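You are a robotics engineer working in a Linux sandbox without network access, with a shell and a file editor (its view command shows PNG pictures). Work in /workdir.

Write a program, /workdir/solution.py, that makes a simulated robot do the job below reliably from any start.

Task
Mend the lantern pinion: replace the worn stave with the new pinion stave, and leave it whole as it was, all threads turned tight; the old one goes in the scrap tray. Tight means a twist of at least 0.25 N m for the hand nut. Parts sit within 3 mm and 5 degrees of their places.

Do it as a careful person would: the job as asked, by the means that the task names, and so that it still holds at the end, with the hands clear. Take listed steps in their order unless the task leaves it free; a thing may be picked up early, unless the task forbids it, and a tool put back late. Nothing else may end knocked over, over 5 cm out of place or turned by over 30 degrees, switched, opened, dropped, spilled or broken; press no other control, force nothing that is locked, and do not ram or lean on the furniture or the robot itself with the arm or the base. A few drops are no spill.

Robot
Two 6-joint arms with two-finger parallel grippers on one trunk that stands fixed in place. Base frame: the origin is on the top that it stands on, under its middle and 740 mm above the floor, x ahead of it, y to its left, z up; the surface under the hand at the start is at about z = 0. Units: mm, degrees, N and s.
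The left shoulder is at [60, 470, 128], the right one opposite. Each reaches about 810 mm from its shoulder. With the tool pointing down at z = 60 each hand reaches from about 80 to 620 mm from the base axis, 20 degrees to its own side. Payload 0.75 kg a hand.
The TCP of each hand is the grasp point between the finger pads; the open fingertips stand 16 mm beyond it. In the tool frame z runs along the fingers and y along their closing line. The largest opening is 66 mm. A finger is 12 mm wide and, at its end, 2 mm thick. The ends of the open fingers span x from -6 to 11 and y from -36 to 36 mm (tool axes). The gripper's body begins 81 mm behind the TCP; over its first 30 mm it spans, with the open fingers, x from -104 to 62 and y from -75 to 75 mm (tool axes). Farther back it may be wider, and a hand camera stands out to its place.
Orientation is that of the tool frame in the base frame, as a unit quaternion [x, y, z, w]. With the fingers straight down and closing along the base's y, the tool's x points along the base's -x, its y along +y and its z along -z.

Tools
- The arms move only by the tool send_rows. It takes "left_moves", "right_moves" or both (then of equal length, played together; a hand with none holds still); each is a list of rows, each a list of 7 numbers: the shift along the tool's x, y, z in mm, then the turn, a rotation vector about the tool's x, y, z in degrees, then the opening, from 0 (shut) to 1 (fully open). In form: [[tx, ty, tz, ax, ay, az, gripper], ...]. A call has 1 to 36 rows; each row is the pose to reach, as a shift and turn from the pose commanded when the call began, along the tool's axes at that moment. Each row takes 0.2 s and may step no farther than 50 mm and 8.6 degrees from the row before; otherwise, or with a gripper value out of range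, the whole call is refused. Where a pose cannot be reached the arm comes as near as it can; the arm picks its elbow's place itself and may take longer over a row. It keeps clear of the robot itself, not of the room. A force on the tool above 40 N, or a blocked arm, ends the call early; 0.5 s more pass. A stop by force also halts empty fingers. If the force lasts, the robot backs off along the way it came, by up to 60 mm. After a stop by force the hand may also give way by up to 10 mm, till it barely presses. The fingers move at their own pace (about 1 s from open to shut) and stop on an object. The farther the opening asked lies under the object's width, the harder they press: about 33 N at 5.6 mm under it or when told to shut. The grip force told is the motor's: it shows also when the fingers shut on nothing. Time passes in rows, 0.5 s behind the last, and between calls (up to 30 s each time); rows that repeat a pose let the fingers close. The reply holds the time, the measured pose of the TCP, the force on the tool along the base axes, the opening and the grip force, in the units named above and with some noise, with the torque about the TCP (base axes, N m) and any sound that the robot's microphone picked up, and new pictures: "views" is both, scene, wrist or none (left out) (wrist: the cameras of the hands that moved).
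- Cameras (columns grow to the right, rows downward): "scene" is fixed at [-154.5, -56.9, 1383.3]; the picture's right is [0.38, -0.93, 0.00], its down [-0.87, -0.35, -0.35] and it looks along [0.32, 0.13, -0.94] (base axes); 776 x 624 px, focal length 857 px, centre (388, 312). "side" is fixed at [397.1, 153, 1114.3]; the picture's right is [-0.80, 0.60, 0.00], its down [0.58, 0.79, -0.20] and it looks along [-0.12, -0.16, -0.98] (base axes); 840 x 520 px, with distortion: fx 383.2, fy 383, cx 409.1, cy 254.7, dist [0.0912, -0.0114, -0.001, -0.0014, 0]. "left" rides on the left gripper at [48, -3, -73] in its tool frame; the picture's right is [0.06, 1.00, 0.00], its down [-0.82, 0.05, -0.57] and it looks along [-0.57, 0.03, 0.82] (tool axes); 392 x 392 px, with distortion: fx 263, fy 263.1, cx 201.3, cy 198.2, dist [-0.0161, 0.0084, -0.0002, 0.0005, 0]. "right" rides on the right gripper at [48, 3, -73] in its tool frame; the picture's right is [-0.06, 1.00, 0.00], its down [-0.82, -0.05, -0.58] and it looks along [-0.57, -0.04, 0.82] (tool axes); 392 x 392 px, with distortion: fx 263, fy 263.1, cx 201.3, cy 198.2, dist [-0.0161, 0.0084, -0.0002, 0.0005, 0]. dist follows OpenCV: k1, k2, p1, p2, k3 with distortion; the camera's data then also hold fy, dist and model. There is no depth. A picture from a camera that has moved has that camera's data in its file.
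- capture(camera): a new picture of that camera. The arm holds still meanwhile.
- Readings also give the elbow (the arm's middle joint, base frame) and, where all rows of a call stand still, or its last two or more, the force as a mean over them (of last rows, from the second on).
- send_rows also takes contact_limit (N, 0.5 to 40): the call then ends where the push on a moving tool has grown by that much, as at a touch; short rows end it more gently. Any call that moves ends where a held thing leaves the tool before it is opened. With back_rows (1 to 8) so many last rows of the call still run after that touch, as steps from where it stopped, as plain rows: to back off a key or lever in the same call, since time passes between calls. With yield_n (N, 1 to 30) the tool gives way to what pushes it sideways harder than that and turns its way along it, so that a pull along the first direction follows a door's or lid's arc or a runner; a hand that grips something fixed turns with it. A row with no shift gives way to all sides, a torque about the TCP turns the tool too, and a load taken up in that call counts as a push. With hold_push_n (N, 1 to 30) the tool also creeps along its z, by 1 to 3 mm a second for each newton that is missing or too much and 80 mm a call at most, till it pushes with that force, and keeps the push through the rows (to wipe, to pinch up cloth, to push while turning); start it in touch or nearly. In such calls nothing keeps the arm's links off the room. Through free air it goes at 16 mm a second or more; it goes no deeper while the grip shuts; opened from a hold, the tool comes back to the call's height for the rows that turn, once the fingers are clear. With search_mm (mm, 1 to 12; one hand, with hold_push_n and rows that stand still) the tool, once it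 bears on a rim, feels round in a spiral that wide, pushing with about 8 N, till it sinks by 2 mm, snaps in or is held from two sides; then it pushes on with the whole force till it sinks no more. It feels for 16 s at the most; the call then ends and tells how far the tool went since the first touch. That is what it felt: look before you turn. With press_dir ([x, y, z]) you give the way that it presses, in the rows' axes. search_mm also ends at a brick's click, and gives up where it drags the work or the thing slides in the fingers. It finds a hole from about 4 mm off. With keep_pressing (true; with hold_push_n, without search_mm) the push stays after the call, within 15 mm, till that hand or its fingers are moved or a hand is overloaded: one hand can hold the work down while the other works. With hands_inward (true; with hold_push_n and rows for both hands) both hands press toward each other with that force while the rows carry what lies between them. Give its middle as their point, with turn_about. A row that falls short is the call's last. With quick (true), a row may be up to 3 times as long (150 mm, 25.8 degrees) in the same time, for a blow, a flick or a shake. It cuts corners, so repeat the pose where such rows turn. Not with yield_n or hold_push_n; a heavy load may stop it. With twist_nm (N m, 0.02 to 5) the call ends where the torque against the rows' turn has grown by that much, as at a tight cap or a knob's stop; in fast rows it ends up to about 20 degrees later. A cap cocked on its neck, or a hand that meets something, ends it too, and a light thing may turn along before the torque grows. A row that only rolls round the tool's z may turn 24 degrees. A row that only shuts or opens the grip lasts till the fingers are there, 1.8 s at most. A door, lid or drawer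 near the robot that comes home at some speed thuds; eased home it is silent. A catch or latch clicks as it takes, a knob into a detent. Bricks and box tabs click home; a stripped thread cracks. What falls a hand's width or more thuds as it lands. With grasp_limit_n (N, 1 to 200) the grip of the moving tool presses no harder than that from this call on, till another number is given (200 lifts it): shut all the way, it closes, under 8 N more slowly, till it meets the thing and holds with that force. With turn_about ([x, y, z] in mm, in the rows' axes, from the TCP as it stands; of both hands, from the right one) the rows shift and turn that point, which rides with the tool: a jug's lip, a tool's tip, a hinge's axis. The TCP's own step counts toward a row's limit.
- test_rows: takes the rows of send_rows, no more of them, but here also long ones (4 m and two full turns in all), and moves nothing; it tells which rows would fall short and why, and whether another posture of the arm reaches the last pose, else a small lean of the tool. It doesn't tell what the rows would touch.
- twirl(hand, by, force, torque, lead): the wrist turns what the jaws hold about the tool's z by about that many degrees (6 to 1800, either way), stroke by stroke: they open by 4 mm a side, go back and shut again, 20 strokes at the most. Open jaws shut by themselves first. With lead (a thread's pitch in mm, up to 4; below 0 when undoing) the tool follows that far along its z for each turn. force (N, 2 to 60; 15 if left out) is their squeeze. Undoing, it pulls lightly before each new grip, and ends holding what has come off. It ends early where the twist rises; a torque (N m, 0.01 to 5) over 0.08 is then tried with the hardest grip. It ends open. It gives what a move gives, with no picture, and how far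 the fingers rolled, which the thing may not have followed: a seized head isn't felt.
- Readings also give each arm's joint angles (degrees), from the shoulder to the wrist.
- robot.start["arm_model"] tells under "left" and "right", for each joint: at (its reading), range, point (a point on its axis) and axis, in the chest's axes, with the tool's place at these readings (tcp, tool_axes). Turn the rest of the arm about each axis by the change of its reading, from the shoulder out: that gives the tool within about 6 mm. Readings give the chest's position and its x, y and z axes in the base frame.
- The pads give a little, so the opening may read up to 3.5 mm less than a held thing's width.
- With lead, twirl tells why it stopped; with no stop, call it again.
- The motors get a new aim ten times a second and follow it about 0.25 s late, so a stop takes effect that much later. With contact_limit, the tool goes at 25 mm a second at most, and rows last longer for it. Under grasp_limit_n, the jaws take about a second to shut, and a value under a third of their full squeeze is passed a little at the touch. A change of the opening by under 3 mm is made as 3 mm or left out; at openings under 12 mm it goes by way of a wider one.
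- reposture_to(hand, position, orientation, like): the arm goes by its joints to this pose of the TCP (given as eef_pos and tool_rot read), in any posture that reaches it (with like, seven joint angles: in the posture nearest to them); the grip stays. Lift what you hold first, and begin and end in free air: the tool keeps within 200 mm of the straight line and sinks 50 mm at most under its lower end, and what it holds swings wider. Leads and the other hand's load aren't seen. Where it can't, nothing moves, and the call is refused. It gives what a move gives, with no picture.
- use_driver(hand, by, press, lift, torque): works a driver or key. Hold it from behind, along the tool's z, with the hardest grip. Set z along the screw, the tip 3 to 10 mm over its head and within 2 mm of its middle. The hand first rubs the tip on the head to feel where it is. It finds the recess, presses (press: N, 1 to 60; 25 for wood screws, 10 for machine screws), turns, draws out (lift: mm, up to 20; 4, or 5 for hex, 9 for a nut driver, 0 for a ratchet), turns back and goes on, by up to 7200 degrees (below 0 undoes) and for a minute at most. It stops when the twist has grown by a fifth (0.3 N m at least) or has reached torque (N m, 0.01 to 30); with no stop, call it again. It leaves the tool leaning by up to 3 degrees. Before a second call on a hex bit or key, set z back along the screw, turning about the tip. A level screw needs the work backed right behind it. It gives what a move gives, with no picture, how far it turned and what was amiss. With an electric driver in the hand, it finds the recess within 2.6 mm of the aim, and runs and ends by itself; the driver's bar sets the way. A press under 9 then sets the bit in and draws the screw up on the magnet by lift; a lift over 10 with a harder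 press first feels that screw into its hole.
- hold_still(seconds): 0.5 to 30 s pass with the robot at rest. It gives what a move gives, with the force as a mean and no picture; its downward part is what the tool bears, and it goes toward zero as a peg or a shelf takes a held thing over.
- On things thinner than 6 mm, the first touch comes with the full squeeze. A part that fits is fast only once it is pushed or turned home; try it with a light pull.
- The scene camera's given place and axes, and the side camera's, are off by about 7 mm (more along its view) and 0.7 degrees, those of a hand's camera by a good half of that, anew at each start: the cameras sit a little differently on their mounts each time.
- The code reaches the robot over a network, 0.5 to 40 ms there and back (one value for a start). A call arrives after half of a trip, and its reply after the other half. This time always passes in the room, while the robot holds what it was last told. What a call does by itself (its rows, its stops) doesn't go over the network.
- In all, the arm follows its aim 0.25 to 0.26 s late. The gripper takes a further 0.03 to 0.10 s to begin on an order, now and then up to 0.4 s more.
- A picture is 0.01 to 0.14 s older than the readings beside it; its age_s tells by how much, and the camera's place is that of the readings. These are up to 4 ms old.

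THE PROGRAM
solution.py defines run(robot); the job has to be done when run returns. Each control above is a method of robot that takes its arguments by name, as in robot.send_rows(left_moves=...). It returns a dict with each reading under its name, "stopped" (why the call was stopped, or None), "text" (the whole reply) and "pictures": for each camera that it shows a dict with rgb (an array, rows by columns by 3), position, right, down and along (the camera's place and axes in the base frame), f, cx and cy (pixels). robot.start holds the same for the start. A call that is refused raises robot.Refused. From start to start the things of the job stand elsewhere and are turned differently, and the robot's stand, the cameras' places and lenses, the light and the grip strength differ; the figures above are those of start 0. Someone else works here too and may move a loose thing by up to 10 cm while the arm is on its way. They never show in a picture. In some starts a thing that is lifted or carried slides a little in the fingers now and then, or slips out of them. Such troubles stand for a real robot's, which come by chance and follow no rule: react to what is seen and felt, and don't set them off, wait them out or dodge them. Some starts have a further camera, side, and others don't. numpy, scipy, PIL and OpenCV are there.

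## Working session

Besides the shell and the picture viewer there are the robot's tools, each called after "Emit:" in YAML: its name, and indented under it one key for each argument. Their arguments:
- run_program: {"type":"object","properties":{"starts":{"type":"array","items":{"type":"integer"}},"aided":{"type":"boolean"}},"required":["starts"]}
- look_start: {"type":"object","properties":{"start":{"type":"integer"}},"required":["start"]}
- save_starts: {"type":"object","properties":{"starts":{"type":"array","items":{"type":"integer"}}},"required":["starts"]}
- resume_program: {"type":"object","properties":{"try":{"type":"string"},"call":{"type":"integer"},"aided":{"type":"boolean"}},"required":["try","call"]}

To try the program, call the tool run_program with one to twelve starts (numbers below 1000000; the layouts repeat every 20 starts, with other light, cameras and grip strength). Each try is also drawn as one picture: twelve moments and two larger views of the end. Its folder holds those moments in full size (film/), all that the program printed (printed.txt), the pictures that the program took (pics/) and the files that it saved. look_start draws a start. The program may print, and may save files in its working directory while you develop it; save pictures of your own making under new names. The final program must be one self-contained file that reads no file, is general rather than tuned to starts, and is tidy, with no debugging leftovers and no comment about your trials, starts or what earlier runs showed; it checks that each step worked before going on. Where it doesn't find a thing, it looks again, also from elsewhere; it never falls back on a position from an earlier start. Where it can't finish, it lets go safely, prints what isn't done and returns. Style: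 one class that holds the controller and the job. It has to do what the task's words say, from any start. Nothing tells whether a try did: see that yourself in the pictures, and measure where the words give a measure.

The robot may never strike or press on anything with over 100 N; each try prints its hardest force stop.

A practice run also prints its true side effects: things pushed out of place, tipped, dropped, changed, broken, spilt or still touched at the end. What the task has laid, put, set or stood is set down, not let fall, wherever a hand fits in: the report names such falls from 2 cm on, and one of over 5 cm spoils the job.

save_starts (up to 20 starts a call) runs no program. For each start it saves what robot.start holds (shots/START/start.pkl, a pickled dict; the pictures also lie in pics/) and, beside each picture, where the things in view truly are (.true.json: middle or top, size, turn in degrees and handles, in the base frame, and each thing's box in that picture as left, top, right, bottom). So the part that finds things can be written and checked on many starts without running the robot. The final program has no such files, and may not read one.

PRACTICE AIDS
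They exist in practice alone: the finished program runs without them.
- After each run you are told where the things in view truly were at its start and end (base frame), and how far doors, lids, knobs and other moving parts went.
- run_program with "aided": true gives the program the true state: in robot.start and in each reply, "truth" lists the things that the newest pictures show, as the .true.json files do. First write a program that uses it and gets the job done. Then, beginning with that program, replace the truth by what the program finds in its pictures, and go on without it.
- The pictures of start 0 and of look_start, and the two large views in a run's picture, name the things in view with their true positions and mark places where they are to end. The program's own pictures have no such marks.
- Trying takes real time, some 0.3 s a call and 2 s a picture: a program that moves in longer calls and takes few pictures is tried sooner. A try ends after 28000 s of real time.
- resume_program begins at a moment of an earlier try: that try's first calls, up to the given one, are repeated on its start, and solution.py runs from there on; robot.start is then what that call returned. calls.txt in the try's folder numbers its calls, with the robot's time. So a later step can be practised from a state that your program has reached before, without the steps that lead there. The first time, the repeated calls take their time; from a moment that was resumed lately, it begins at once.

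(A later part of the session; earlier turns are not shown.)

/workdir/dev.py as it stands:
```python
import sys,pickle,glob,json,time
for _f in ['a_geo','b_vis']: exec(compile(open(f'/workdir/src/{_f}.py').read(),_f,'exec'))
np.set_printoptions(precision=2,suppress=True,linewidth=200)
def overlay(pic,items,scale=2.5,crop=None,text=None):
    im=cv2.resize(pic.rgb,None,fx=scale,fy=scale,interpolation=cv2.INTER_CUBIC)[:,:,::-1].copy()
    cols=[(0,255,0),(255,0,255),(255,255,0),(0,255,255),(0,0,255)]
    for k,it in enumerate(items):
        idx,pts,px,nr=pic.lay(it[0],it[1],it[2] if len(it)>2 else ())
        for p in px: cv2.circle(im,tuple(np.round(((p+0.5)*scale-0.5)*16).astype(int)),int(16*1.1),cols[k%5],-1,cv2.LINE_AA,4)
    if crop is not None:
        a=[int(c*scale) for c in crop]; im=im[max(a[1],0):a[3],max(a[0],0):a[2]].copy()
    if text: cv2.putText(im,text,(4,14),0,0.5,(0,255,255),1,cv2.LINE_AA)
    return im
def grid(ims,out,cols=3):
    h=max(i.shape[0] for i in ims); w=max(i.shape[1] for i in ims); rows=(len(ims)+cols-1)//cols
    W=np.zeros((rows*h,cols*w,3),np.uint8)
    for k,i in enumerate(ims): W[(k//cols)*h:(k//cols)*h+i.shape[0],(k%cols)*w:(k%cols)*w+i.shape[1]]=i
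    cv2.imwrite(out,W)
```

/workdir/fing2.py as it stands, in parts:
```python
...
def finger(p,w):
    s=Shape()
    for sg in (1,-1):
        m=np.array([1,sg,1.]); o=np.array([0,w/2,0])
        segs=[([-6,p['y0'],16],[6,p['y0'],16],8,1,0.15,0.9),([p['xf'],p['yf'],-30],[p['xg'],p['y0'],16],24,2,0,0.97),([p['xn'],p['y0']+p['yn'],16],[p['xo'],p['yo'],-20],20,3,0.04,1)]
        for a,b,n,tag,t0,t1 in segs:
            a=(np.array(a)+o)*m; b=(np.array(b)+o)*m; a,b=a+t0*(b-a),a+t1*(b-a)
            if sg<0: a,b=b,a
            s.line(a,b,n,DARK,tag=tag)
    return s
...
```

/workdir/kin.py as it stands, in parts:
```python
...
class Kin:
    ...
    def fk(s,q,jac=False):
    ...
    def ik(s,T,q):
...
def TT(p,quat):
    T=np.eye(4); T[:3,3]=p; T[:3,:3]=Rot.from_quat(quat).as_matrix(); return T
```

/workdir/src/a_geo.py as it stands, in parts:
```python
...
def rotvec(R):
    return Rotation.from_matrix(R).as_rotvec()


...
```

View /workdir/start0/pics/000_scene.png

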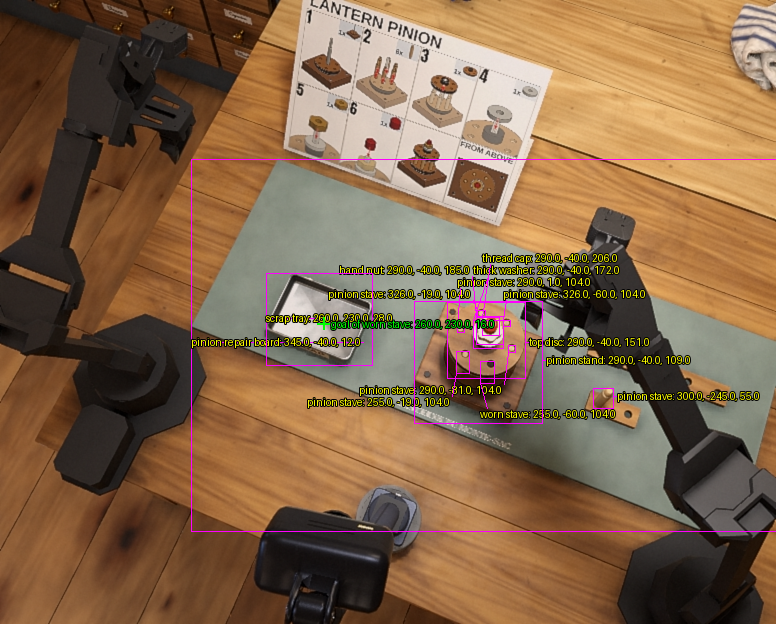

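View /workdir/view/work2.png

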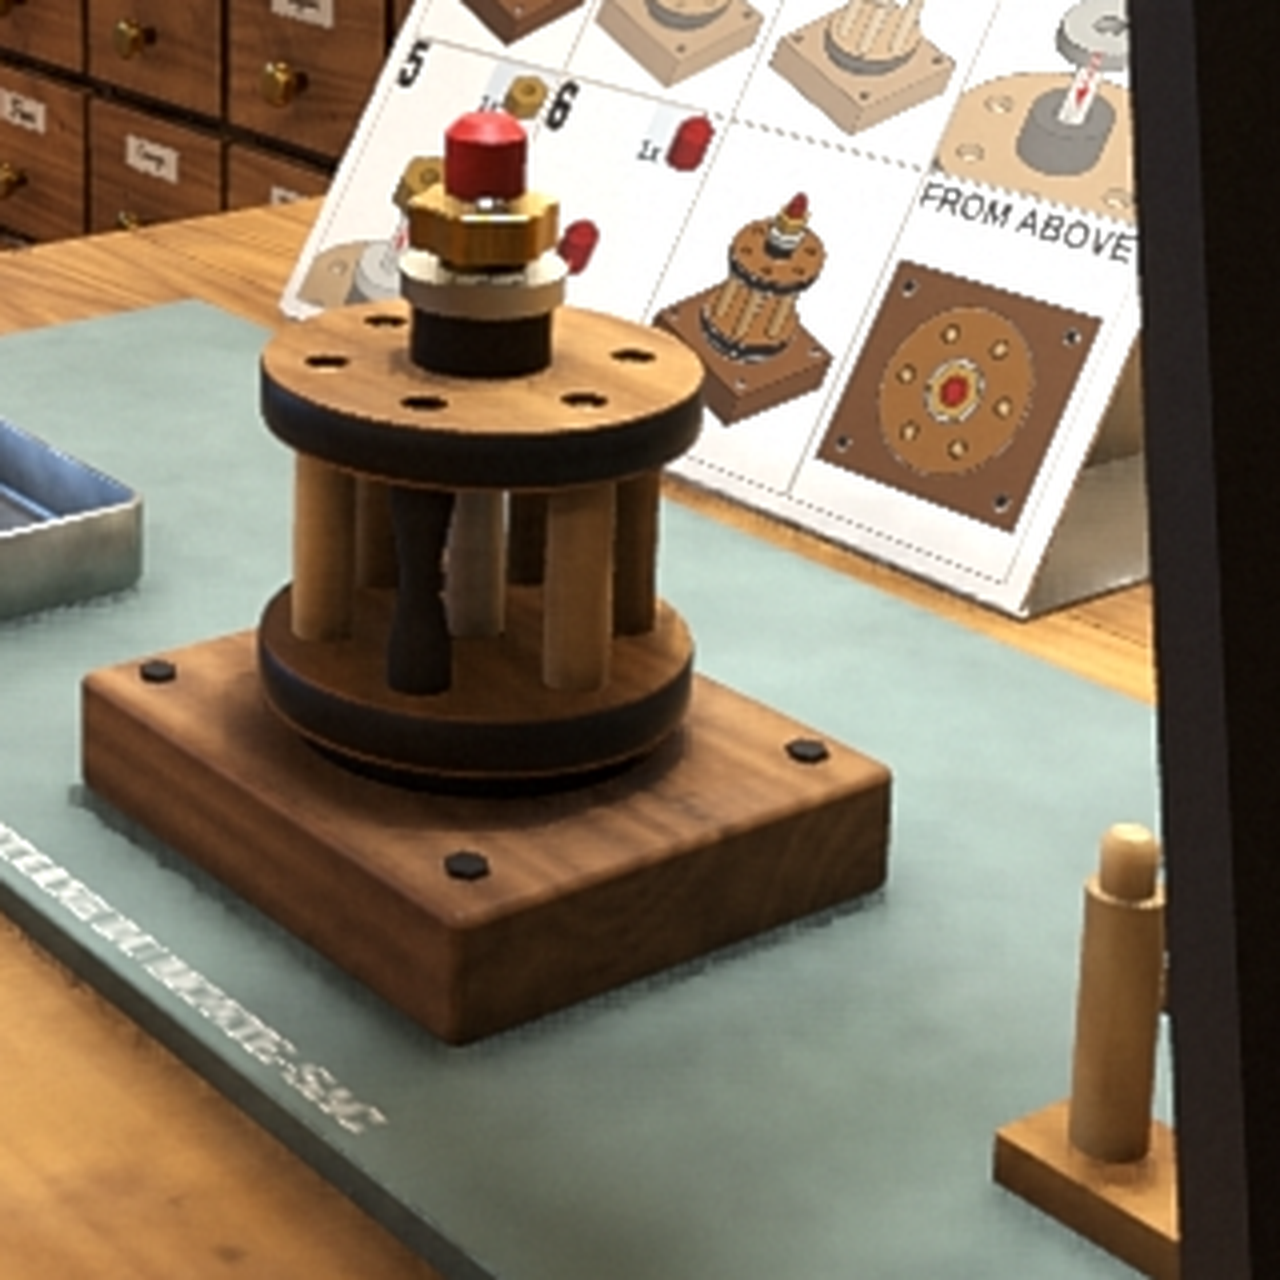

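```bash
cd /workdir && sed -i 's/if sg<0: a,b=b,a/if sg>0: a,b=b,a/' fing2.py && time python fing2.py
```

```text
[ -2.3    4.63  -2.89   0.89 -20.67   4.67  12.21  16.84] [ 1.46 -2.21  1.42  3.31  0.95 -0.81 -0.29 -2.61 -1.26  2.07  0.6   0.16 -0.65 -2.23 -1.7   2.48  0.04 -0.58  1.3  -2.65  1.09  2.12  0.48 -1.17]
0 right 88 102
0 left 63 94
1 right 98 101
1 left 96 104
19 right 89 103
19 left 82 98
22 right 85 101
22 left 99 102
{'y0': -0.08, 'xf': -21.34, 'yf': 4.6, 'xo': 12.46, 'yo': 17.64, 'xg': -4.7, 'xn': 5.12, 'yn': 1.87} 0.19588684148584595 [0.02 1.5  0.04 1.5  0.19 1.5  1.5  0.23]
(0, 'right') [-4.31  1.47 -1.75] [-0.2  -0.23 -0.02]
(0, 'left') [-7.83 -0.55  6.57] [-0.3   0.59 -0.45]
(1, 'right') [ 1.86 -3.41 -0.52] [ 0.03 -0.16  0.24]
(1, 'left') [-1.67 -0.6  -8.23] [ 0.03 -0.07  0.12]
(19, 'right') [-1.3  -0.05 -1.71] [-0.25  0.1   0.07]
(19, 'left') [-1.94  2.52  5.34] [-0.25  0.13 -0.48]
(22, 'right') [-5.34  0.22 -0.48] [0.29 0.14 0.1 ]
(22, 'left') [-3.06 -2.12 -2.37] [-0.37 -0.67 -0.3 ]
real	0m5.823s
user	0m4.898s
sys	0m0.446s
```

View /workdir/view/m.png

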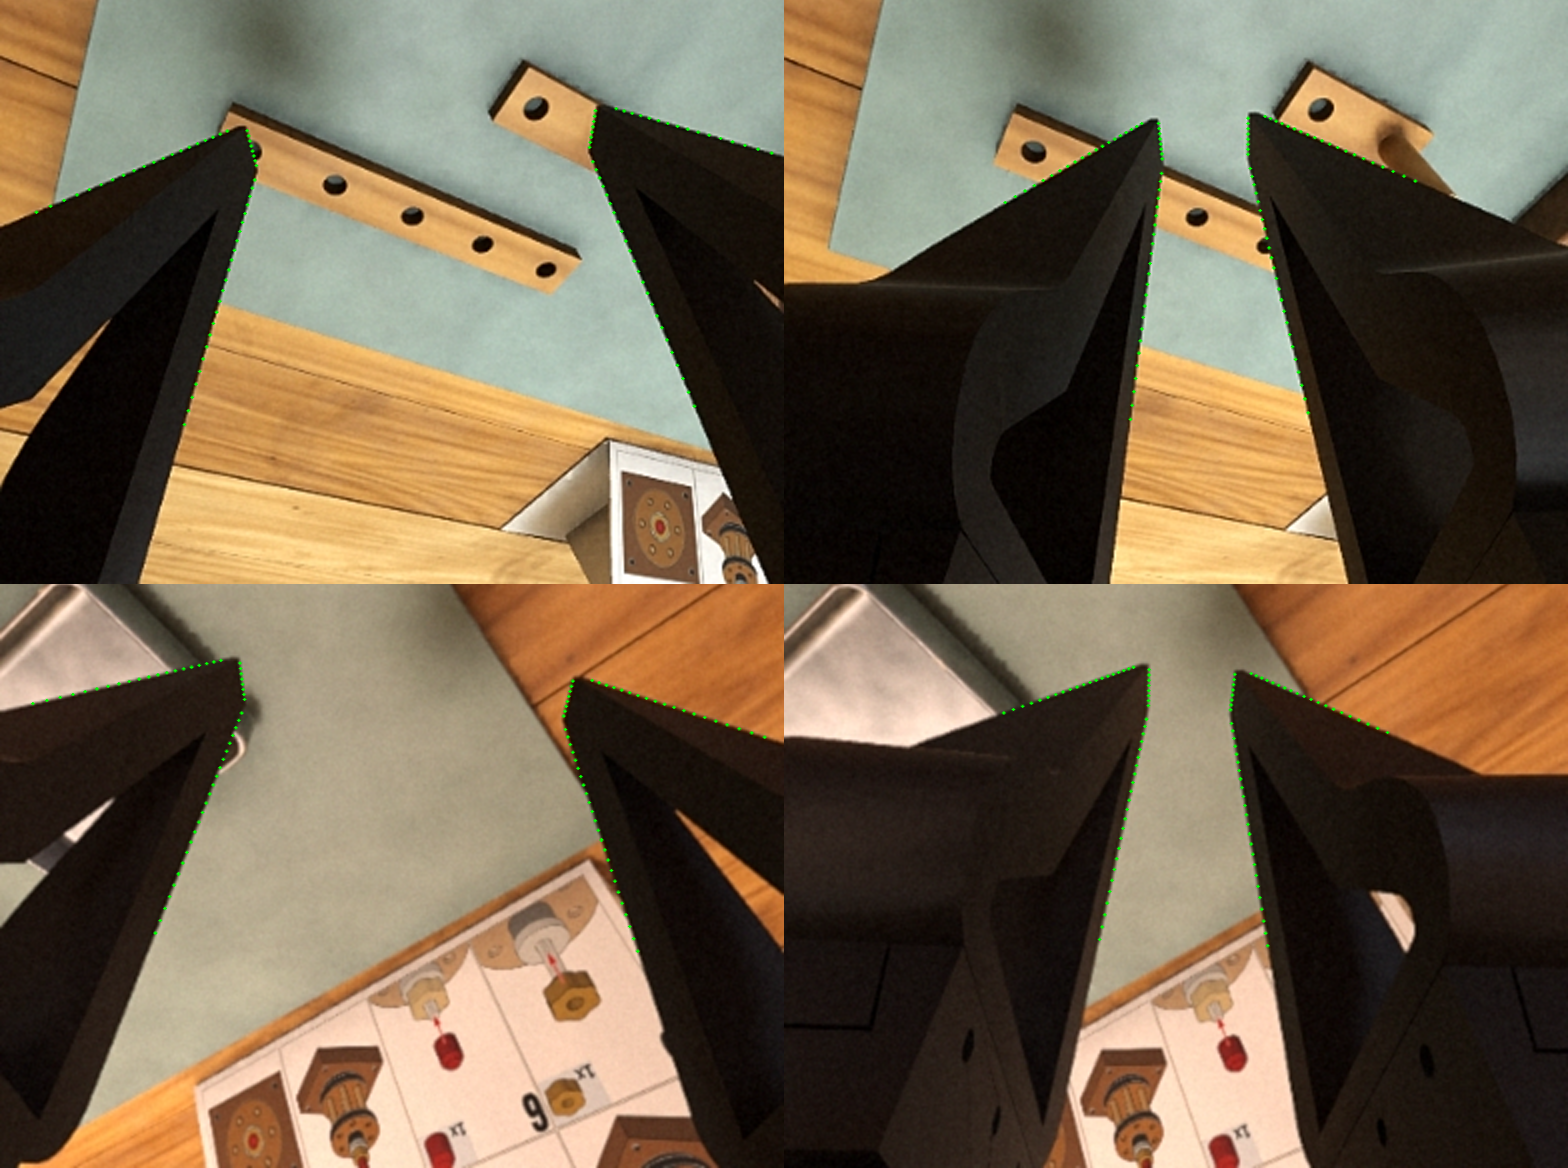

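```bash
cd /workdir && cp solution.py probe4.py && cat > solution.py <<'EOF'
import numpy as np, pickle, sys
sys.path.insert(0,'/workdir')
from scipy.spatial.transform import Rotation as Rot
from kin import *
IDX=[0,1,3,4,5,6]
def run(robot):
    log=[]; S=robot.start; H=('left','right')
    K={h:Kin(S,h) for h in H}
    cmd={h:TT(S[h+'_eef_pos'],[0,1,0,0]) for h in H}
    qc={h:K[h].ik(cmd[h],np.radians(np.array(S[h+'_joint angles'])[IDX])) for h in H}
    def rec(tag,r): log.append((tag,{h:qc[h].copy() for h in H},{k:v for k,v in r.items() if k not in('pictures','truth')}))
    def send(tag,paths):
        rows={}
        for h in H:
            rows[h+'_moves']=[]
            for q in paths[h]:
                T=K[h].fk(q); D=np.linalg.inv(cmd[h])@T
                rows[h+'_moves'].append([*map(float,D[:3,3]),*map(float,np.degrees(Rot.from_matrix(D[:3,:3]).as_rotvec())),1.0])
            cmd[h]=T; qc[h]=np.array(q)
        r=robot.send_rows(views='none',**rows); rec(tag,r); return r
    def wait(tag,ts):
        for t in ts: rec(tag,robot.hold_still(seconds=t))
    down=Rot.from_quat([0,1,0,0])
    goal={}
    for h,sg in (('left',1),('right',-1)):
        a=-sg*10; p=np.array([60,470*sg,0])+490*np.array([np.cos(np.radians(a)),np.sin(np.radians(a)),0])+[0,0,220]
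        if h=='left': p[1]+=150; p[0]-=5;a=8
        goal[h]=K[h].ik(TT(p,(Rot.from_euler('z',a,degrees=True)*down).as_quat()),qc[h])
    send('go',{h:[qc[h]+(goal[h]-qc[h])*k/20 for k in range(1,21)] for h in H})
    wait('go',[0.5,1,2,4,8,16])
    base={h:qc[h].copy() for h in H}
    d=np.array([0.25,1.1,0.5,0.4,0.3,0.2])
    for s in (0.5,0,-0.9,0,1.5,0,-3,0):
        send(f'step{s}',{h:[base[h]+np.radians(d*s)] for h in H})
        wait(f'step{s}',[0.5,1,2,4,8])
    for s in (0.6,0.9,1.2,1.5):
        for sg in (1,-1):
            send(f'far{sg}',{h:[base[h]+np.radians(d*sg*4*x) for x in (0.5,1,1,1,0.5,0)] for h in H})
            send(f'dith{s}',{h:[base[h]+np.radians(d*s*x) for x in (1,-1,1,-1,1,-1,1,-1,0)] for h in H})
            send(f'dith{s}',{h:[base[h]+np.radians(d*s*x) for x in (1,1,-1,-1,.9,.9,-.9,-.9,.8,.8,-.8,-.8,0)] for h in H})
    pickle.dump((S['arm_model'],log),open('log.pkl','wb'))
EOF
python - <<'EOF'
import pickle
for i in range(0,20,2):
    S=pickle.load(open(f'/workdir/shots/{i}/start.pkl','rb'))
    print(i,S['left_eef_pos'],S['left_tool_rot'],S['right_eef_pos'],S['right_tool_rot'])
print(S['arm_model']); print(S['text'])
print({k:v for k,v in S['pictures']['left'].items() if k!='rgb'})
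EOF
```

```text
0 [300.6, 470.5, 365.1] [0.0, 1.0, 0.0, -0.003] [258.5, -131.8, 367.6] [-0.001, 1.0, -0.004, -0.003]
2 [300.2, 470.3, 326.2] [0.001, 1.0, 0.001, -0.002] [258.7, -131.6, 367.9] [0.0, 1.0, -0.004, -0.002]
4 [300.7, 470.2, 366.4] [0.0, 1.0, 0.001, -0.002] [296.5, -195.2, 367.9] [0.0, 1.0, -0.004, -0.003]
6 [300.1, 470.3, 365.0] [0.0, 1.0, 0.001, -0.003] [254.0, -140.1, 368.2] [-0.001, 1.0, -0.004, -0.003]
8 [300.1, 470.0, 326.3] [0.0, 1.0, 0.001, -0.003] [300.1, -470.0, 326.4] [0.0, 1.0, -0.002, -0.004]
10 [300.3, 469.7, 326.4] [-0.001, 1.0, 0.001, -0.002] [276.4, -221.7, 368.7] [0.0, 1.0, -0.003, -0.003]
12 [300.4, 470.6, 364.0] [0.0, 1.0, -0.001, -0.004] [293.6, -199.2, 368.5] [-0.001, 1.0, -0.004, -0.003]
14 [301.0, 469.6, 365.4] [-0.001, 1.0, 0.0, -0.003] [272.8, -226.4, 368.5] [0.0, 1.0, -0.004, -0.003]
16 [300.8, 470.8, 364.2] [0.0, 1.0, 0.0, -0.003] [257.5, -134.1, 367.7] [-0.001, 1.0, -0.005, -0.003]
18 [300.6, 470.3, 326.0] [0.0, 1.0, 0.0, -0.003] [300.6, -469.7, 326.2] [-0.002, 1.0, 0.0, -0.003]
{'left': {'at': [-0.11, -19.25, 0.01, 90.82, 0.03, 108.89, -0.17], 'range': [[-175.0, 175.0], [-104.0, 70.0], [0.0, 0.0], [2.0, 178.0], [-175.0, 175.0], [-105.0, 126.0], [-175.0, 175.0]], 'point': [[60.0, 470.0, -48.0], [60.0, 470.0, 0.0], [60.0, 470.0, 0.0], [17.3, 469.9, 302.9], [207.0, 470.3, 366.1], [301.9, 470.5, 397.8], [301.1, 470.4, 293.0]], 'axis': [[0.0, 0.0, -1.0], [-0.0019, 1.0, 0.0], [0.0, 0.0, 0.0], [-0.0019, 1.0, 0.0], [-0.9487, -0.0018, -0.3162], [-0.0018, 1.0, -0.0006], [0.008, 0.0006, 1.0]], 'slides': [False, False, False, False, False, False, False], 'tcp': [300.4, 470.4, 198.0], 'tool_axes': [[-1.0, 0.0005, 0.0072], [0.0005, 1.0, -0.0006], [-0.0072, -0.0006, -1.0]]}, 'right': {'at': [0.03, -19.23, 0.0, 90.74, 0.04, 108.87, -0.18], 'range':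 [[-175.0, 175.0], [-104.0, 70.0], [0.0, 0.0], [2.0, 178.0], [-175.0, 175.0], [-105.0, 126.0], [-175.0, 175.0]], 'point': [[60.0, -470.0, -48.0], [60.0, -470.0, 0.0], [60.0, -470.0, 0.0], [17.4, -470.0, 302.9], [207.1, -469.9, 366.4], [301.9, -469.9, 398.1], [301.2, -469.8, 293.3]], 'axis': [[0.0, 0.0, 1.0], [-0.0005, 1.0, 0.0], [0.0, 0.0, 0.0], [-0.0005, 1.0, 0.0], [0.9484, 0.0005, 0.3172], [-0.0008, 1.0, 0.0007], [-0.0066, 0.0007, -1.0]], 'slides': [False, False, False, False, False, False, False], 'tcp': [300.7, -469.7, 198.3], 'tool_axes': [[-1.0, -0.0032, 0.0058], [-0.0032, 1.0, 0.0007], [-0.0058, 0.0007, -1.0]]}}
t: 0.0
left_eef_pos: [300.6, 470.3, 326.0]
left_tool_rot: [0.0, 1.0, 0.0, -0.003]
left_contact_force: [0.1, 0.3, 1.0]
left_moment: [-0.01, -0.03, 0.0]
left_grip_width: 66.0
left_grip_force: 0.0
left_joint angles: [-0.1, -19.3, 0.0, 90.8, 0.0, 108.9, -0.2]
left_elbow: [16.8, 470.1, 431.1]
right_eef_pos: [300.6, -469.7, 326.2]
right_tool_rot: [-0.002, 1.0, 0.0, -0.003]
right_contact_force: [0.2, 0.6, 0.6]
right_moment: [-0.01, 0.0, 0.01]
right_grip_width: 66.0
right_grip_force: 0.1
right_joint angles: [0.0, -19.2, 0.0, 90.7, 0.0, 108.9, -0.2]
right_elbow: [17.0, -470.1, 431.0]
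chest position: [-0.1, 0.1, 128.0]
chest axes: [[1.0, 0.0, 0.0], [0.0, 1.0, 0.0], [0.0, 0.0, 1.0]]
{'position': array([253.4, 468. , 400. ]), 'right': array([-5.730e-02,  9.983e-01, -1.000e-04]), 'down': array([0.8223, 0.0474, 0.5671]), 'along': array([ 0.5662,  0.0323, -0.8237]), 'f': 263.0, 'cx': 201.3, 'cy': 198.2, 'fy': 263.1, 'dist': array([-0.0161,  0.0084, -0.0002,  0.0005,  0.    ]), 'model': 'radial', 'age_s': 0.051}
```

Emit:
run_program:
  starts: [0,1]
  aided: true

```text
start 0: the program ran to its end; ended at 247 s after 79 calls; force stops 0; side effects: none; picture: runs/005_start0/film.png
truly, at the start (base frame, mm): pinion stave middle [300.0, -245.0, 55.0], turned -90.0 degrees; pinion stave middle [290.0, -81.0, 104.0], turned -90.0 degrees; pinion stave middle [326.0, -60.0, 104.0], turned -90.0 degrees; pinion stave middle [326.0, -19.0, 104.0], turned -90.0 degrees; pinion stave middle [290.0, 1.0, 104.0], turned -90.0 degrees; pinion stave middle [255.0, -19.0, 104.0], turned -90.0 degrees; top disc middle [290.0, -40.0, 151.0], turned -90.0 degrees; thick washer middle [290.0, -40.0, 172.0], turned -90.0 degrees; hand nut middle [290.0, -40.0, 185.0], turned -90.0 degrees; thread cap middle [290.0, -40.0, 206.0], turned -90.0 degrees; worn stave middle [255.0, -60.0, 104.0], turned -90.0 degrees; scrap tray top [260.0, 230.0, 16.0], turned -90.0 degrees; pinion stand middle [290.0, -40.0, 109.0], turned -90.0 degrees; pinion repair board middle [345.0, -40.0, 12.0], turned -90.0 degrees; scrap tray middle [260.0, 230.0, 28.0], turned -90.0 degrees
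truly, at the end (base frame, mm): pinion stave middle [300.0, -245.0, 55.0], turned -90.0 degrees; pinion stave middle [290.0, -81.0, 104.0], turned -90.0 degrees; pinion stave middle [326.0, -60.0, 104.0], turned -90.0 degrees; pinion stave middle [326.0, -19.0, 104.0], turned -90.0 degrees; pinion stave middle [290.0, 1.0, 104.0], turned -90.0 degrees; pinion stave middle [255.0, -19.0, 104.0], turned -90.0 degrees; top disc middle [290.0, -40.0, 151.0], turned -90.0 degrees; thick washer middle [290.0, -40.0, 172.0], turned -90.0 degrees; hand nut middle [290.0, -40.0, 185.0], turned -90.0 degrees; thread cap middle [290.0, -40.0, 206.0], turned -90.0 degrees; worn stave middle [255.0, -60.0, 104.0], turned -90.0 degrees; scrap tray top [260.0, 230.0, 16.0], turned -90.0 degrees; pinion leaflet middle [643.0, 222.0, 133.0], turned -90.0 degrees; pinion repair board middle [345.0, -40.0, 12.0], turned -90.0 degrees

start 1: the program ran to its end; ended at 250 s after 79 calls; force stops 0; side effects: none; picture: runs/005_start1/film.png
truly, at the start (base frame, mm): pinion stave middle [300.0, -245.0, 55.0], turned -90.0 degrees; pinion stave middle [290.0, -81.0, 104.0], turned -90.0 degrees; pinion stave middle [326.0, -61.0, 104.0], turned -90.0 degrees; pinion stave middle [326.0, -20.0, 104.0], turned -90.0 degrees; pinion stave middle [290.0, 1.0, 104.0], turned -90.0 degrees; pinion stave middle [254.0, -20.0, 104.0], turned -90.0 degrees; top disc middle [290.0, -40.0, 151.0], turned -90.0 degrees; thick washer middle [290.0, -40.0, 172.0], turned -90.0 degrees; hand nut middle [290.0, -40.0, 185.0], turned -90.0 degrees; thread cap middle [290.0, -40.0, 206.0], turned -90.0 degrees; worn stave middle [254.0, -61.0, 104.0], turned -90.0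 degrees; scrap tray top [260.0, 230.0, 16.0], turned -90.0 degrees; scrap tray middle [260.0, 230.0, 28.0], turned -90.0 degrees
truly, at the end (base frame, mm): pinion stave middle [300.0, -245.0, 55.0], turned -90.0 degrees; pinion stave middle [290.0, -81.0, 104.0], turned -90.0 degrees; pinion stave middle [326.0, -61.0, 104.0], turned -90.0 degrees; pinion stave middle [326.0, -20.0, 104.0], turned -90.0 degrees; pinion stave middle [290.0, 1.0, 104.0], turned -90.0 degrees; pinion stave middle [254.0, -20.0, 104.0], turned -90.0 degrees; top disc middle [290.0, -40.0, 151.0], turned -90.0 degrees; thick washer middle [290.0, -40.0, 172.0], turned -90.0 degrees; hand nut middle [290.0, -40.0, 185.0], turned -90.0 degrees; thread cap middle [290.0, -40.0, 206.0], turned -90.0 degrees; worn stave middle [254.0, -61.0, 104.0], turned -90.0 degrees; scrap tray top [260.0, 230.0, 16.0], turned -90.0 degrees; pinion leaflet middle [640.0, 200.0, 133.0], turned -88.0 degrees; pinion repair board middle [345.0, -40.0, 12.0], turned -90.0 degrees
```

```bash
cd /workdir && cat > sid.py <<'EOF'
from dev import *
from kin import *
IDX=[0,1,3,4,5,6]
def est(K,r,h):
    q=np.radians(np.array(r[h+'_joint angles'])[IDX]); T,J=K.fk(q,True); M=TT(r[h+'_eef_pos'],r[h+'_tool_rot'])
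    e=np.r_[M[:3,3]-T[:3,3],rotvec(M[:3,:3]@T[:3,:3].T)]; W=np.diag(1/np.array([.1,.1,.1,.001,.001,.001])**2)
    return q+np.linalg.solve(J.T@W@J+np.eye(6)/np.radians(.04)**2,J.T@W@e)
if __name__=='__main__':
    m,log=pickle.load(open(sys.argv[1],'rb')); h=sys.argv[2]; S=pickle.load(open('shots/0/start.pkl','rb')); S['arm_model']=m; K=Kin(S,h)
    base=log[0][1][h]; print(np.degrees(base))
    for tag,qc,r in log:
        q=est(K,r,h); print(f"{tag:9s} {r['t']:6.1f}",np.degrees(q-base),np.array(r[h+'_eef_pos'])-K.fk(base)[:3,3],r[h+'_contact_force'])
EOF
python sid.py runs/005_start0/log.pkl right
```

```text
[ 10.    28.49  50.67   0.   100.88  -0.05]
go           4.6 [-0.08 -0.21 -0.85  0.22  1.05  0.17] [-1.96 -0.29  6.1 ] [5.5, 1.2, 8.1]
go           5.6 [-0.11 -0.17 -0.76  0.21  0.98  0.16] [-1.76 -0.59  5.3 ] [4.3, 0.2, 7.3]
go           7.1 [-0.13 -0.17 -0.68  0.2   0.98  0.15] [-1.86 -0.79  4.9 ] [2.5, 0.9, 6.7]
go           9.6 [-0.16 -0.08 -0.64  0.23  0.94  0.14] [-1.76 -0.89  4.  ] [1.4, 0.9, 4.6]
go          14.1 [-0.19 -0.01 -0.56  0.22  0.93  0.13] [-1.76 -1.19  3.  ] [-1.9, 0.7, 2.3]
go          22.6 [-0.24  0.08 -0.48  0.24  0.83  0.16] [-1.36 -1.49  1.8 ] [-3.7, -0.3, 1.2]
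go          39.1 [-0.33  0.27 -0.46  0.39  0.85 -0.35] [-1.16 -1.69  0.1 ] [-4.3, 0.3, -1.0]
step0.5     39.9 [-0.29  0.52 -0.47  0.42  1.   -0.23] [-1.26 -1.29 -2.  ] [-10.1, -2.8, -3.0]
step0.5     40.9 [-0.27  0.56 -0.48  0.42  1.03 -0.22] [-1.36 -1.09 -2.3 ] [-4.0, -2.0, 1.1]
step0.5     42.4 [-0.29  0.59 -0.47  0.42  1.02 -0.23] [-1.26 -1.29 -2.6 ] [-4.4, -1.5, 1.0]
step0.5     44.9 [-0.25  0.63 -0.44  0.4   1.03 -0.26] [-1.36 -1.09 -3.1 ] [-3.5, -0.9, -0.2]
step0.5     49.4 [-0.19  0.67 -0.38  0.39  1.04 -0.24] [-1.56 -0.59 -3.7 ] [-5.0, -1.1, -0.6]
step0.5     57.9 [-0.19  0.79 -0.37  0.39  1.03 -0.24] [-1.36 -0.49 -4.8 ] [-4.1, -1.2, -0.2]
step0       58.6 [-0.16  0.8  -0.85  0.33  1.25 -0.23] [-0.96 -0.39 -2.5 ] [-21.1, -3.8, -11.4]
step0       59.6 [-0.16  0.83 -0.97  0.32  1.32 -0.23] [-0.76 -0.39 -2.1 ] [-19.8, -3.4, -10.4]
step0       61.1 [-0.18  0.85 -0.97  0.31  1.28 -0.24] [-0.56 -0.59 -2.3 ] [-17.1, -3.3, -8.3]
step0       63.6 [-0.2   0.88 -1.09  0.31  1.32 -0.24] [-0.36 -0.69 -1.9 ] [-13.7, -1.9, -6.8]
step0       68.2 [-0.18  0.93 -1.28  0.31  1.39 -0.24] [-0.06 -0.49 -1.4 ] [-10.6, -1.2, -5.3]
step0       76.7 [-0.19  0.98 -1.38  0.31  1.42 -0.24] [ 0.14 -0.59 -1.3 ] [-5.0, -0.3, -2.8]
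step-0.9    77.4 [-0.31  0.98 -1.31  0.11  0.79 -0.36] [ 2.44 -1.89 -1.7 ] [25.0, 5.3, 9.2]
step-0.9    78.4 [-0.34  0.95 -1.28  0.1   0.78 -0.37] [ 2.44 -2.19 -1.6 ] [22.1, 4.2, 8.0]
step-0.9    79.9 [-0.36  0.9  -1.21  0.1   0.77 -0.34] [ 2.24 -2.39 -1.5 ] [21.4, 3.5, 6.3]
step-0.9    82.4 [-0.39  0.83 -1.14  0.12  0.74 -0.35] [ 2.04 -2.59 -1.2 ] [17.2, 3.2, 6.1]
step-0.9    86.9 [-0.39  0.72 -1.06  0.01  0.71 -0.35] [ 1.84 -2.99 -0.7 ] [13.8, 3.6, 4.2]
step-0.9    95.5 [-0.41  0.49 -0.97  0.    0.64 -0.36] [ 1.54 -3.29  0.8 ] [10.6, 2.0, 1.9]
step0       96.2 [-0.34  0.53 -0.99  0.11  0.89 -0.23] [ 0.74 -2.49  0.6 ] [2.3, -0.2, 3.2]
step0       97.2 [-0.33  0.54 -0.97  0.11  0.89 -0.23] [ 0.64 -2.39  0.3 ] [2.5, -0.4, 3.6]
step0       98.7 [-0.33  0.52 -0.92  0.11  0.86 -0.23] [ 0.64 -2.39  0.3 ] [0.1, -1.1, 2.0]
step0      101.2 [-0.31  0.55 -0.89  0.18  0.88 -0.25] [ 0.44 -1.99 -0.1 ] [0.3, 0.4, 3.3]
step0      105.7 [-0.32  0.62 -0.82  0.29  0.86 -0.25] [ 0.44 -1.69 -1.1 ] [-1.7, -0.4, 1.7]
step0      114.2 [-0.3   0.65 -0.72  0.3   0.84 -0.24] [ 0.14 -1.59 -1.9 ] [-1.8, 0.6, 0.2]
step1.5    115.0 [-0.06  1.62 -0.28  0.81  1.11 -0.14] [ -1.06   2.11 -12.3 ] [3.3, 0.0, 6.8]
step1.5    116.0 [-0.05  1.62 -0.2   0.81  1.07 -0.14] [ -1.16   2.21 -12.8 ] [3.4, -0.5, 5.8]
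step1.5    117.6 [-0.05  1.69 -0.15  0.79  1.12 -0.14] [ -1.46   2.01 -13.6 ] [1.9, -0.6, 4.2]
step1.5    120.1 [-0.02  1.74 -0.05  0.81  1.12 -0.13] [ -1.66   2.31 -14.5 ] [-0.7, 0.3, 3.6]
step1.5    124.6 [ 0.01  1.84  0.02  0.88  1.11 -0.15] [ -1.66   2.81 -15.7 ] [-3.1, -1.2, 1.6]
step1.5    133.1 [ 0.02  1.93  0.14  0.89  1.11 -0.15] [ -1.96   2.91 -17.1 ] [-1.3, -0.6, 0.7]
step0      133.8 [-0.16  1.89  0.05  0.6   0.83 -0.36] [ -0.46   0.61 -16.3 ] [0.0, 1.4, -4.3]
step0      134.8 [-0.19  1.89 -0.04  0.59  0.83 -0.37] [ -0.16   0.31 -15.9 ] [1.7, 1.6, -3.3]
step0      136.3 [-0.2   1.86 -0.07  0.58  0.73 -0.37] [  0.24   0.31 -15.5 ] [3.9, 1.4, -2.0]
step0      138.8 [-0.25  1.81 -0.17  0.59  0.72 -0.35] [  0.64   0.01 -14.5 ] [4.6, 1.8, -1.3]
step0      143.3 [-0.29  1.72 -0.26  0.57  0.71 -0.47] [  0.84  -0.39 -13.4 ] [6.6, 2.1, 0.3]
step0      151.9 [-0.33  1.5  -0.27  0.6   0.61 -0.44] [  0.94  -0.69 -11.4 ] [6.8, 1.4, 0.5]
step-3     152.6 [-0.94 -0.73 -1.99 -0.67  0.51 -0.85] [ 3.34 -9.89 16.6 ] [-1.9, 0.7, -7.3]
step-3     153.6 [-0.99 -0.75 -2.18 -0.79  0.4  -0.87] [  4.34 -10.69  17.8 ] [7.1, 1.4, -2.4]
step-3     155.1 [-0.99 -0.82 -2.24 -0.8   0.36 -0.87] [  4.44 -10.69  18.7 ] [7.9, 1.5, -0.4]
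step-3     157.6 [-1.01 -0.91 -2.27 -0.8   0.34 -0.84] [  4.34 -10.79  19.6 ] [8.5, 1.8, -0.5]
step-3     162.1 [-1.02 -1.05 -2.37 -0.81  0.29 -0.85] [  4.54 -10.99  21.3 ] [13.6, 1.8, 2.5]
step-3     170.6 [-1.04 -1.26 -2.36 -0.82  0.22 -0.92] [  4.34 -11.19  23.1 ] [12.2, 3.1, 3.1]
step0      171.3 [-0.25 -0.38 -0.65 -0.    0.43 -0.35] [-0.16 -2.19  6.6 ] [4.1, -0.3, 5.3]
step0      172.4 [-0.23 -0.21 -0.58  0.41  0.52 -0.25] [-0.66 -0.69  4.8 ] [-2.2, 0.5, 2.5]
step0      173.9 [-0.21 -0.18 -0.54  0.38  0.54 -0.24] [-0.76 -0.69  4.3 ] [-2.4, -0.7, 1.6]
step0      176.4 [-0.21 -0.18 -0.47  0.38  0.61 -0.24] [-1.16 -0.69  4.  ] [-3.4, -0.6, 0.8]
step0      180.9 [-0.21 -0.09 -0.38  0.38  0.59 -0.24] [-1.16 -0.69  2.7 ] [-4.3, -0.9, -0.2]
step0      189.4 [-0.2   0.08 -0.35  0.4   0.69 -0.24] [-1.26 -0.59  1.1 ] [-4.3, -2.0, -0.5]
far1       191.1 [-0.14  2.5  -0.39  0.67  1.3  -0.07] [ -0.06   1.01 -19.3 ] [-2.1, -0.1, -7.4]
dith0.6    193.4 [-0.25  1.99 -0.41  0.28  0.59 -0.16] [  2.14  -0.89 -14.9 ] [5.4, 1.3, -3.0]
dith0.6    196.6 [-0.45  1.5  -0.16  0.28  0.54 -0.22] [  1.24  -2.69 -12.  ] [10.6, 1.5, 2.7]
far-1      198.3 [-0.4   0.09 -1.24 -0.01  0.77 -0.47] [ 1.04 -3.39  5.6 ] [4.1, 0.3, 5.3]
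dith0.6    200.6 [-0.35  0.43 -0.38  0.38  0.49 -0.25] [ 0.24 -1.69 -1.7 ] [9.9, 1.6, 6.7]
dith0.6    203.7 [-0.35  0.49 -0.17  0.42  0.32 -0.15] [ 0.34 -1.49 -3.3 ] [-12.0, -2.3, -5.6]
far1       205.7 [-0.26  2.27 -0.16  0.29  0.75 -0.27] [  1.24  -0.99 -18.5 ] [19.2, 3.7, 3.6]
dith0.9    208.0 [-0.29  1.43 -0.18  0.29  0.51 -0.34] [  1.14  -1.29 -11.3 ] [12.8, 2.8, 3.0]
dith0.9    211.1 [-0.4   1.12 -0.66  0.31  0.73 -0.45] [ 1.24 -2.19 -6.2 ] [18.0, 3.3, 8.6]
far-1      212.8 [-0.61 -0.29 -0.56  0.31  0.44 -0.54] [ 0.04 -4.19  5.4 ] [4.7, 0.1, 6.4]
dith0.9    215.1 [-0.4   0.6  -0.18  0.3   0.4  -0.13] [ 0.44 -2.39 -4.2 ] [-17.1, -3.6, -11.3]
dith0.9    218.2 [-0.38  1.11 -0.48  0.39  0.53 -0.33] [ 1.44 -1.69 -7.  ] [14.4, 2.1, 6.3]
far1       220.1 [-0.13  1.86  0.96  0.39  0.51 -0.05] [ -1.66  -0.09 -20.7 ] [1.1, 2.0, -6.2]
dith1.2    222.4 [-0.21  1.53 -0.34  0.29  0.73 -0.25] [  0.74  -0.69 -11.3 ] [1.5, 0.9, -3.1]
dith1.2    225.6 [-0.27  0.88 -0.18  0.42  0.52 -0.16] [ 0.14 -0.89 -6.6 ] [18.4, 3.5, 8.5]
far-1      227.3 [-0.44 -0.02 -0.83  0.21  0.38 -0.36] [ 1.24 -2.79  4.5 ] [4.1, 0.4, 5.6]
dith1.2    229.6 [-0.36  0.75 -0.37  0.21  0.6  -0.27] [ 0.44 -2.29 -4.5 ] [16.1, 2.7, 8.8]
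dith1.2    232.8 [-0.27  0.87 -0.18  0.32  0.61 -0.23] [-0.16 -1.19 -6.5 ] [-5.9, -1.5, -5.3]
far1       234.6 [-0.13  2.53 -0.53  0.28  1.13 -0.12] [  1.04   0.01 -18.9 ] [3.2, 1.3, -4.7]
dith1.5    236.9 [-0.57  1.08  0.24  0.22  0.22 -0.54] [  0.84  -3.99 -10.5 ] [22.7, 4.0, 8.5]
dith1.5    240.0 [-0.41  0.41  0.55  0.31  0.24 -0.35] [-1.16 -2.69 -6.3 ] [-10.8, -2.6, -6.3]
far-1      241.7 [-0.59 -0.49  0.14  0.41 -0.17 -0.57] [ 0.04 -3.69  3.5 ] [4.1, 0.4, 6.1]
dith1.5    244.0 [-0.47  0.53 -0.    0.32  0.6  -0.32] [-0.66 -2.99 -4.4 ] [5.2, 0.3, 1.4]
dith1.5    247.2 [-0.59  1.09 -0.45  0.35  0.64 -0.54] [ 1.14 -3.69 -7.  ] [2.4, -0.9, 0.5]
```

```bash
cd /workdir && cat > sid2.py <<'EOF'
from sid import *
m,log=pickle.load(open(sys.argv[1],'rb')); h=sys.argv[2]; S=pickle.load(open('shots/0/start.pkl','rb')); S['arm_model']=m; K=Kin(S,h)
base=log[0][1][h]
for tag,qc,r in log[:58]:
    q=est(K,r,h); T,J=K.fk(q,True); J=J.copy(); J[:3]/=1000
    tau=J.T@np.r_[r[h+'_contact_force'],r[h+'_moment']]
    print(f"{tag:9s} {r['t']:6.1f}",np.degrees(q-qc[h]),tau)
print(log[5][2]['text']); print(log[7][2]['text'])
EOF
python sid2.py runs/005_start0/log.pkl right
```

```text
go           4.6 [-0.08 -0.21 -0.85  0.22  1.05  0.17] [ 0.11 -3.03 -2.78  0.01 -0.75  0.  ]
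go           5.6 [-0.11 -0.17 -0.76  0.21  0.98  0.16] [-0.31 -2.77 -2.36 -0.16 -0.48  0.04]
go           7.1 [-0.13 -0.17 -0.68  0.2   0.98  0.15] [ 0.17 -2.66 -1.97  0.03 -0.16  0.05]
go           9.6 [-0.16 -0.08 -0.64  0.23  0.94  0.14] [ 0.31 -1.8  -1.27  0.06 -0.01  0.  ]
go          14.1 [-0.19 -0.01 -0.56  0.22  0.93  0.13] [ 0.45 -1.08 -0.22  0.13  0.56  0.05]
go          22.6 [-0.24  0.08 -0.48  0.24  0.83  0.16] [ 0.12 -0.84  0.26  0.    0.83  0.05]
go          39.1 [-0.33  0.27 -0.46  0.39  0.85 -0.35] [0.44 0.13 0.92 0.14 0.86 0.06]
step0.5     39.9 [-0.42 -0.03 -0.72  0.22  0.85 -0.33] [-0.48  0.1   1.94 -0.21  1.65 -0.02]
step0.5     40.9 [-0.4   0.01 -0.73  0.22  0.88 -0.32] [-0.6  -1.04  0.18 -0.26  0.74 -0.03]
step0.5     42.4 [-0.42  0.04 -0.72  0.22  0.87 -0.33] [-0.33 -1.    0.27 -0.13  0.82 -0.02]
step0.5     44.9 [-0.38  0.08 -0.69  0.2   0.88 -0.36] [-0.07 -0.34  0.46 -0.07  0.6  -0.07]
step0.5     49.4 [-0.32  0.12 -0.63  0.19  0.89 -0.34] [-0.1  -0.27  0.81 -0.07  0.91 -0.01]
step0.5     57.9 [-0.31  0.24 -0.62  0.19  0.88 -0.34] [-0.21 -0.29  0.66 -0.1   0.83 -0.02]
step0       58.6 [-0.16  0.8  -0.85  0.33  1.25 -0.23] [-0.    3.25  5.97  0.07  3.83 -0.04]
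step0       59.6 [-0.16  0.83 -0.97  0.32  1.32 -0.23] [ 0.08  2.9   5.5   0.06  3.58 -0.04]
step0       61.1 [-0.18  0.85 -0.97  0.31  1.28 -0.24] [-0.15  2.18  4.58 -0.01  3.13 -0.  ]
step0       63.6 [-0.2   0.88 -1.09  0.31  1.32 -0.24] [ 0.26  1.83  3.69  0.18  2.48 -0.02]
step0       68.2 [-0.18  0.93 -1.28  0.31  1.39 -0.24] [ 0.32  1.42  2.84  0.15  1.9  -0.  ]
step0       76.7 [-0.19  0.98 -1.38  0.31  1.42 -0.24] [0.26 0.79 1.39 0.13 0.86 0.02]
step-0.9    77.4 [-0.08  1.97 -0.86  0.47  1.06 -0.18] [ 0.47 -1.81 -5.89  0.26 -4.67  0.02]
step-0.9    78.4 [-0.11  1.94 -0.83  0.46  1.05 -0.19] [ 0.19 -1.54 -5.16  0.15 -4.12  0.01]
step-0.9    79.9 [-0.13  1.89 -0.76  0.46  1.04 -0.16] [-0.08 -0.8  -4.58  0.05 -3.99  0.01]
step-0.9    82.4 [-0.16  1.82 -0.69  0.48  1.01 -0.17] [ 0.12 -1.18 -4.03  0.12 -3.25  0.01]
step-0.9    86.9 [-0.16  1.71 -0.61  0.37  0.98 -0.17] [ 0.58 -0.54 -3.02  0.3  -2.61  0.03]
step-0.9    95.5 [-0.18  1.48 -0.52  0.36  0.91 -0.18] [ 0.08  0.2  -1.95  0.1  -2.02  0.02]
step0       96.2 [-0.34  0.53 -0.99  0.11  0.89 -0.23] [-0.28 -1.43 -1.32 -0.13 -0.51 -0.01]
step0       97.2 [-0.33  0.54 -0.97  0.11  0.89 -0.23] [-0.38 -1.6  -1.45 -0.15 -0.53 -0.02]
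step0       98.7 [-0.33  0.52 -0.92  0.11  0.86 -0.23] [-0.48 -1.04 -0.62 -0.2  -0.03 -0.06]
step0      101.2 [-0.31  0.55 -0.89  0.18  0.88 -0.25] [ 0.16 -1.49 -0.92  0.    0.03  0.01]
step0      105.7 [-0.32  0.62 -0.82  0.29  0.86 -0.25] [-0.05 -0.93 -0.18 -0.11  0.42  0.  ]
step0      114.2 [-0.3   0.65 -0.72  0.3   0.84 -0.24] [ 0.38 -0.23  0.2   0.13  0.35  0.06]
step1.5    115.0 [-0.44 -0.03 -1.03  0.21  0.66 -0.44] [-0.28 -3.3  -2.67 -0.16 -0.82 -0.01]
step1.5    116.0 [-0.43 -0.03 -0.95  0.21  0.62 -0.44] [-0.56 -2.79 -2.36 -0.29 -0.81  0.02]
step1.5    117.6 [-0.43  0.04 -0.9   0.19  0.67 -0.44] [-0.48 -2.1  -1.65 -0.23 -0.5   0.03]
step1.5    120.1 [-0.4   0.09 -0.8   0.21  0.67 -0.43] [ 0.15 -1.99 -1.11 -0.01 -0.01  0.06]
step1.5    124.6 [-0.37  0.19 -0.73  0.28  0.66 -0.45] [-0.28 -1.08 -0.01 -0.18  0.62 -0.02]
step1.5    133.1 [-0.36  0.28 -0.61  0.29  0.66 -0.45] [-0.16 -0.44  0.02 -0.11  0.29 -0.01]
step0      133.8 [-0.16  1.89  0.05  0.6   0.83 -0.36] [0.65 2.46 1.53 0.29 0.25 0.03]
step0      134.8 [-0.19  1.89 -0.04  0.59  0.83 -0.37] [ 0.65  2.15  1.03  0.27 -0.04 -0.02]
step0      136.3 [-0.2   1.86 -0.07  0.58  0.73 -0.37] [ 0.33  1.62  0.28  0.17 -0.5   0.01]
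step0      138.8 [-0.25  1.81 -0.17  0.59  0.72 -0.35] [ 0.45  1.29 -0.08  0.15 -0.7   0.03]
step0      143.3 [-0.29  1.72 -0.26  0.57  0.71 -0.47] [ 0.45  0.62 -0.89  0.16 -1.14  0.01]
step0      151.9 [-0.33  1.5  -0.27  0.6   0.61 -0.44] [ 0.05  0.39 -1.1   0.04 -1.3   0.05]
step-3     152.6 [-0.19  2.57 -0.49  0.53  1.41 -0.25] [0.44 3.4  2.42 0.23 0.41 0.04]
step-3     153.6 [-0.24  2.55 -0.68  0.41  1.3  -0.27] [ 0.15  2.36  0.18  0.12 -1.04 -0.  ]
step-3     155.1 [-0.24  2.48 -0.74  0.4   1.26 -0.27] [ 0.16  1.42 -0.57  0.13 -1.27 -0.02]
step-3     157.6 [-0.26  2.39 -0.77  0.4   1.24 -0.24] [ 0.22  1.53 -0.63  0.13 -1.41  0.02]
step-3     162.1 [-0.27  2.25 -0.87  0.39  1.19 -0.25] [-0.14  0.6  -2.19 -0.05 -2.48  0.01]
step-3     170.6 [-0.29  2.04 -0.86  0.38  1.12 -0.32] [ 0.58  0.14 -2.27  0.28 -2.31  0.03]
step0      171.3 [-0.25 -0.38 -0.65 -0.    0.43 -0.35] [-0.43 -2.57 -2.48 -0.24 -1.17 -0.05]
step0      172.4 [-0.23 -0.21 -0.58  0.41  0.52 -0.25] [ 0.45 -1.83 -0.85  0.11  0.01 -0.02]
step0      173.9 [-0.21 -0.18 -0.54  0.38  0.54 -0.24] [-0.12 -1.35 -0.45 -0.15  0.17 -0.01]
step0      176.4 [-0.21 -0.18 -0.47  0.38  0.61 -0.24] [-0.   -1.   -0.03 -0.1   0.41 -0.  ]
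step0      180.9 [-0.21 -0.09 -0.38  0.38  0.59 -0.24] [-0.07 -0.54  0.46 -0.12  0.66 -0.  ]
step0      189.4 [-0.2   0.08 -0.35  0.4   0.69 -0.24] [-0.6  -0.32  0.66 -0.27  0.78 -0.  ]
far1       191.1 [-0.14  2.5  -0.39  0.67  1.3  -0.07] [ 0.15  3.6   2.55  0.1   0.45 -0.02]
dith0.6    193.4 [-0.25  1.99 -0.41  0.28  0.59 -0.16] [ 0.14  1.68 -0.19 -0.01 -1.35  0.04]
dith0.6    196.6 [-0.45  1.5  -0.16  0.28  0.54 -0.22] [-0.14 -0.17 -2.08 -0.1  -1.82 -0.01]
t: 22.6
left_eef_pos: [536.7, 534.3, 217.7]
left_tool_rot: [-0.067, 0.998, -0.002, -0.006]
left_contact_force: [-5.8, -1.6, -1.2]
left_mean force: [-8.17, -1.44, -1.74]
left_moment: [0.02, 0.04, 0.04]
left_grip_width: 66.0
left_grip_force: 0.1
left_joint angles: [-7.8, 26.5, 0.0, 54.3, 0.2, 99.9, -0.1]
left_elbow: [245.9, 494.9, 369.9]
right_eef_pos: [541.2, -386.4, 221.8]
right_tool_rot: [-0.084, 0.996, 0.001, -0.004]
right_contact_force: [-3.7, -0.3, 1.2]
right_mean force: [-3.03, -0.17, 1.37]
right_moment: [-0.07, 0.08, -0.05]
right_grip_width: 66.0
right_grip_force: 0.1
right_joint angles: [9.8, 28.6, 0.0, 50.2, 0.3, 101.7, 0.1]
right_elbow: [252.9, -437.0, 363.0]
chest position: [-0.0, 0.0, 128.0]
chest axes: [[1.0, 0.0, 0.0], [0.0, 1.0, 0.0], [0.0, 0.0, 1.0]]
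t: 39.9
left_eef_pos: [536.6, 533.7, 213.8]
left_tool_rot: [-0.067, 0.998, -0.003, -0.013]
left_contact_force: [-17.9, -1.6, -6.9]
left_moment: [0.01, -0.31, -0.03]
left_grip_width: 66.0
left_grip_force: 0.2
left_joint angles: [-7.7, 27.0, 0.0, 54.3, 0.2, 100.2, 0.0]
left_elbow: [248.0, 494.9, 368.1]
right_eef_pos: [541.3, -386.2, 218.0]
right_tool_rot: [-0.087, 0.996, 0.003, -0.009]
right_contact_force: [-10.1, -2.8, -3.0]
right_moment: [0.07, -0.42, 0.02]
right_grip_width: 66.0
right_grip_force: 0.0
right_joint angles: [9.7, 29.0, 0.0, 50.2, 0.4, 101.9, -0.3]
right_elbow: [254.9, -437.0, 361.0]
left joints allow a turn about the tool's z of: [170.0, -170.0]
right joints allow a turn about the tool's z of: [170.0, -170.0]
chest position: [-0.0, 0.0, 128.0]
chest axes: [[1.0, 0.0, 0.0], [0.0, 1.0, 0.0], [0.0, 0.0, 1.0]]
```

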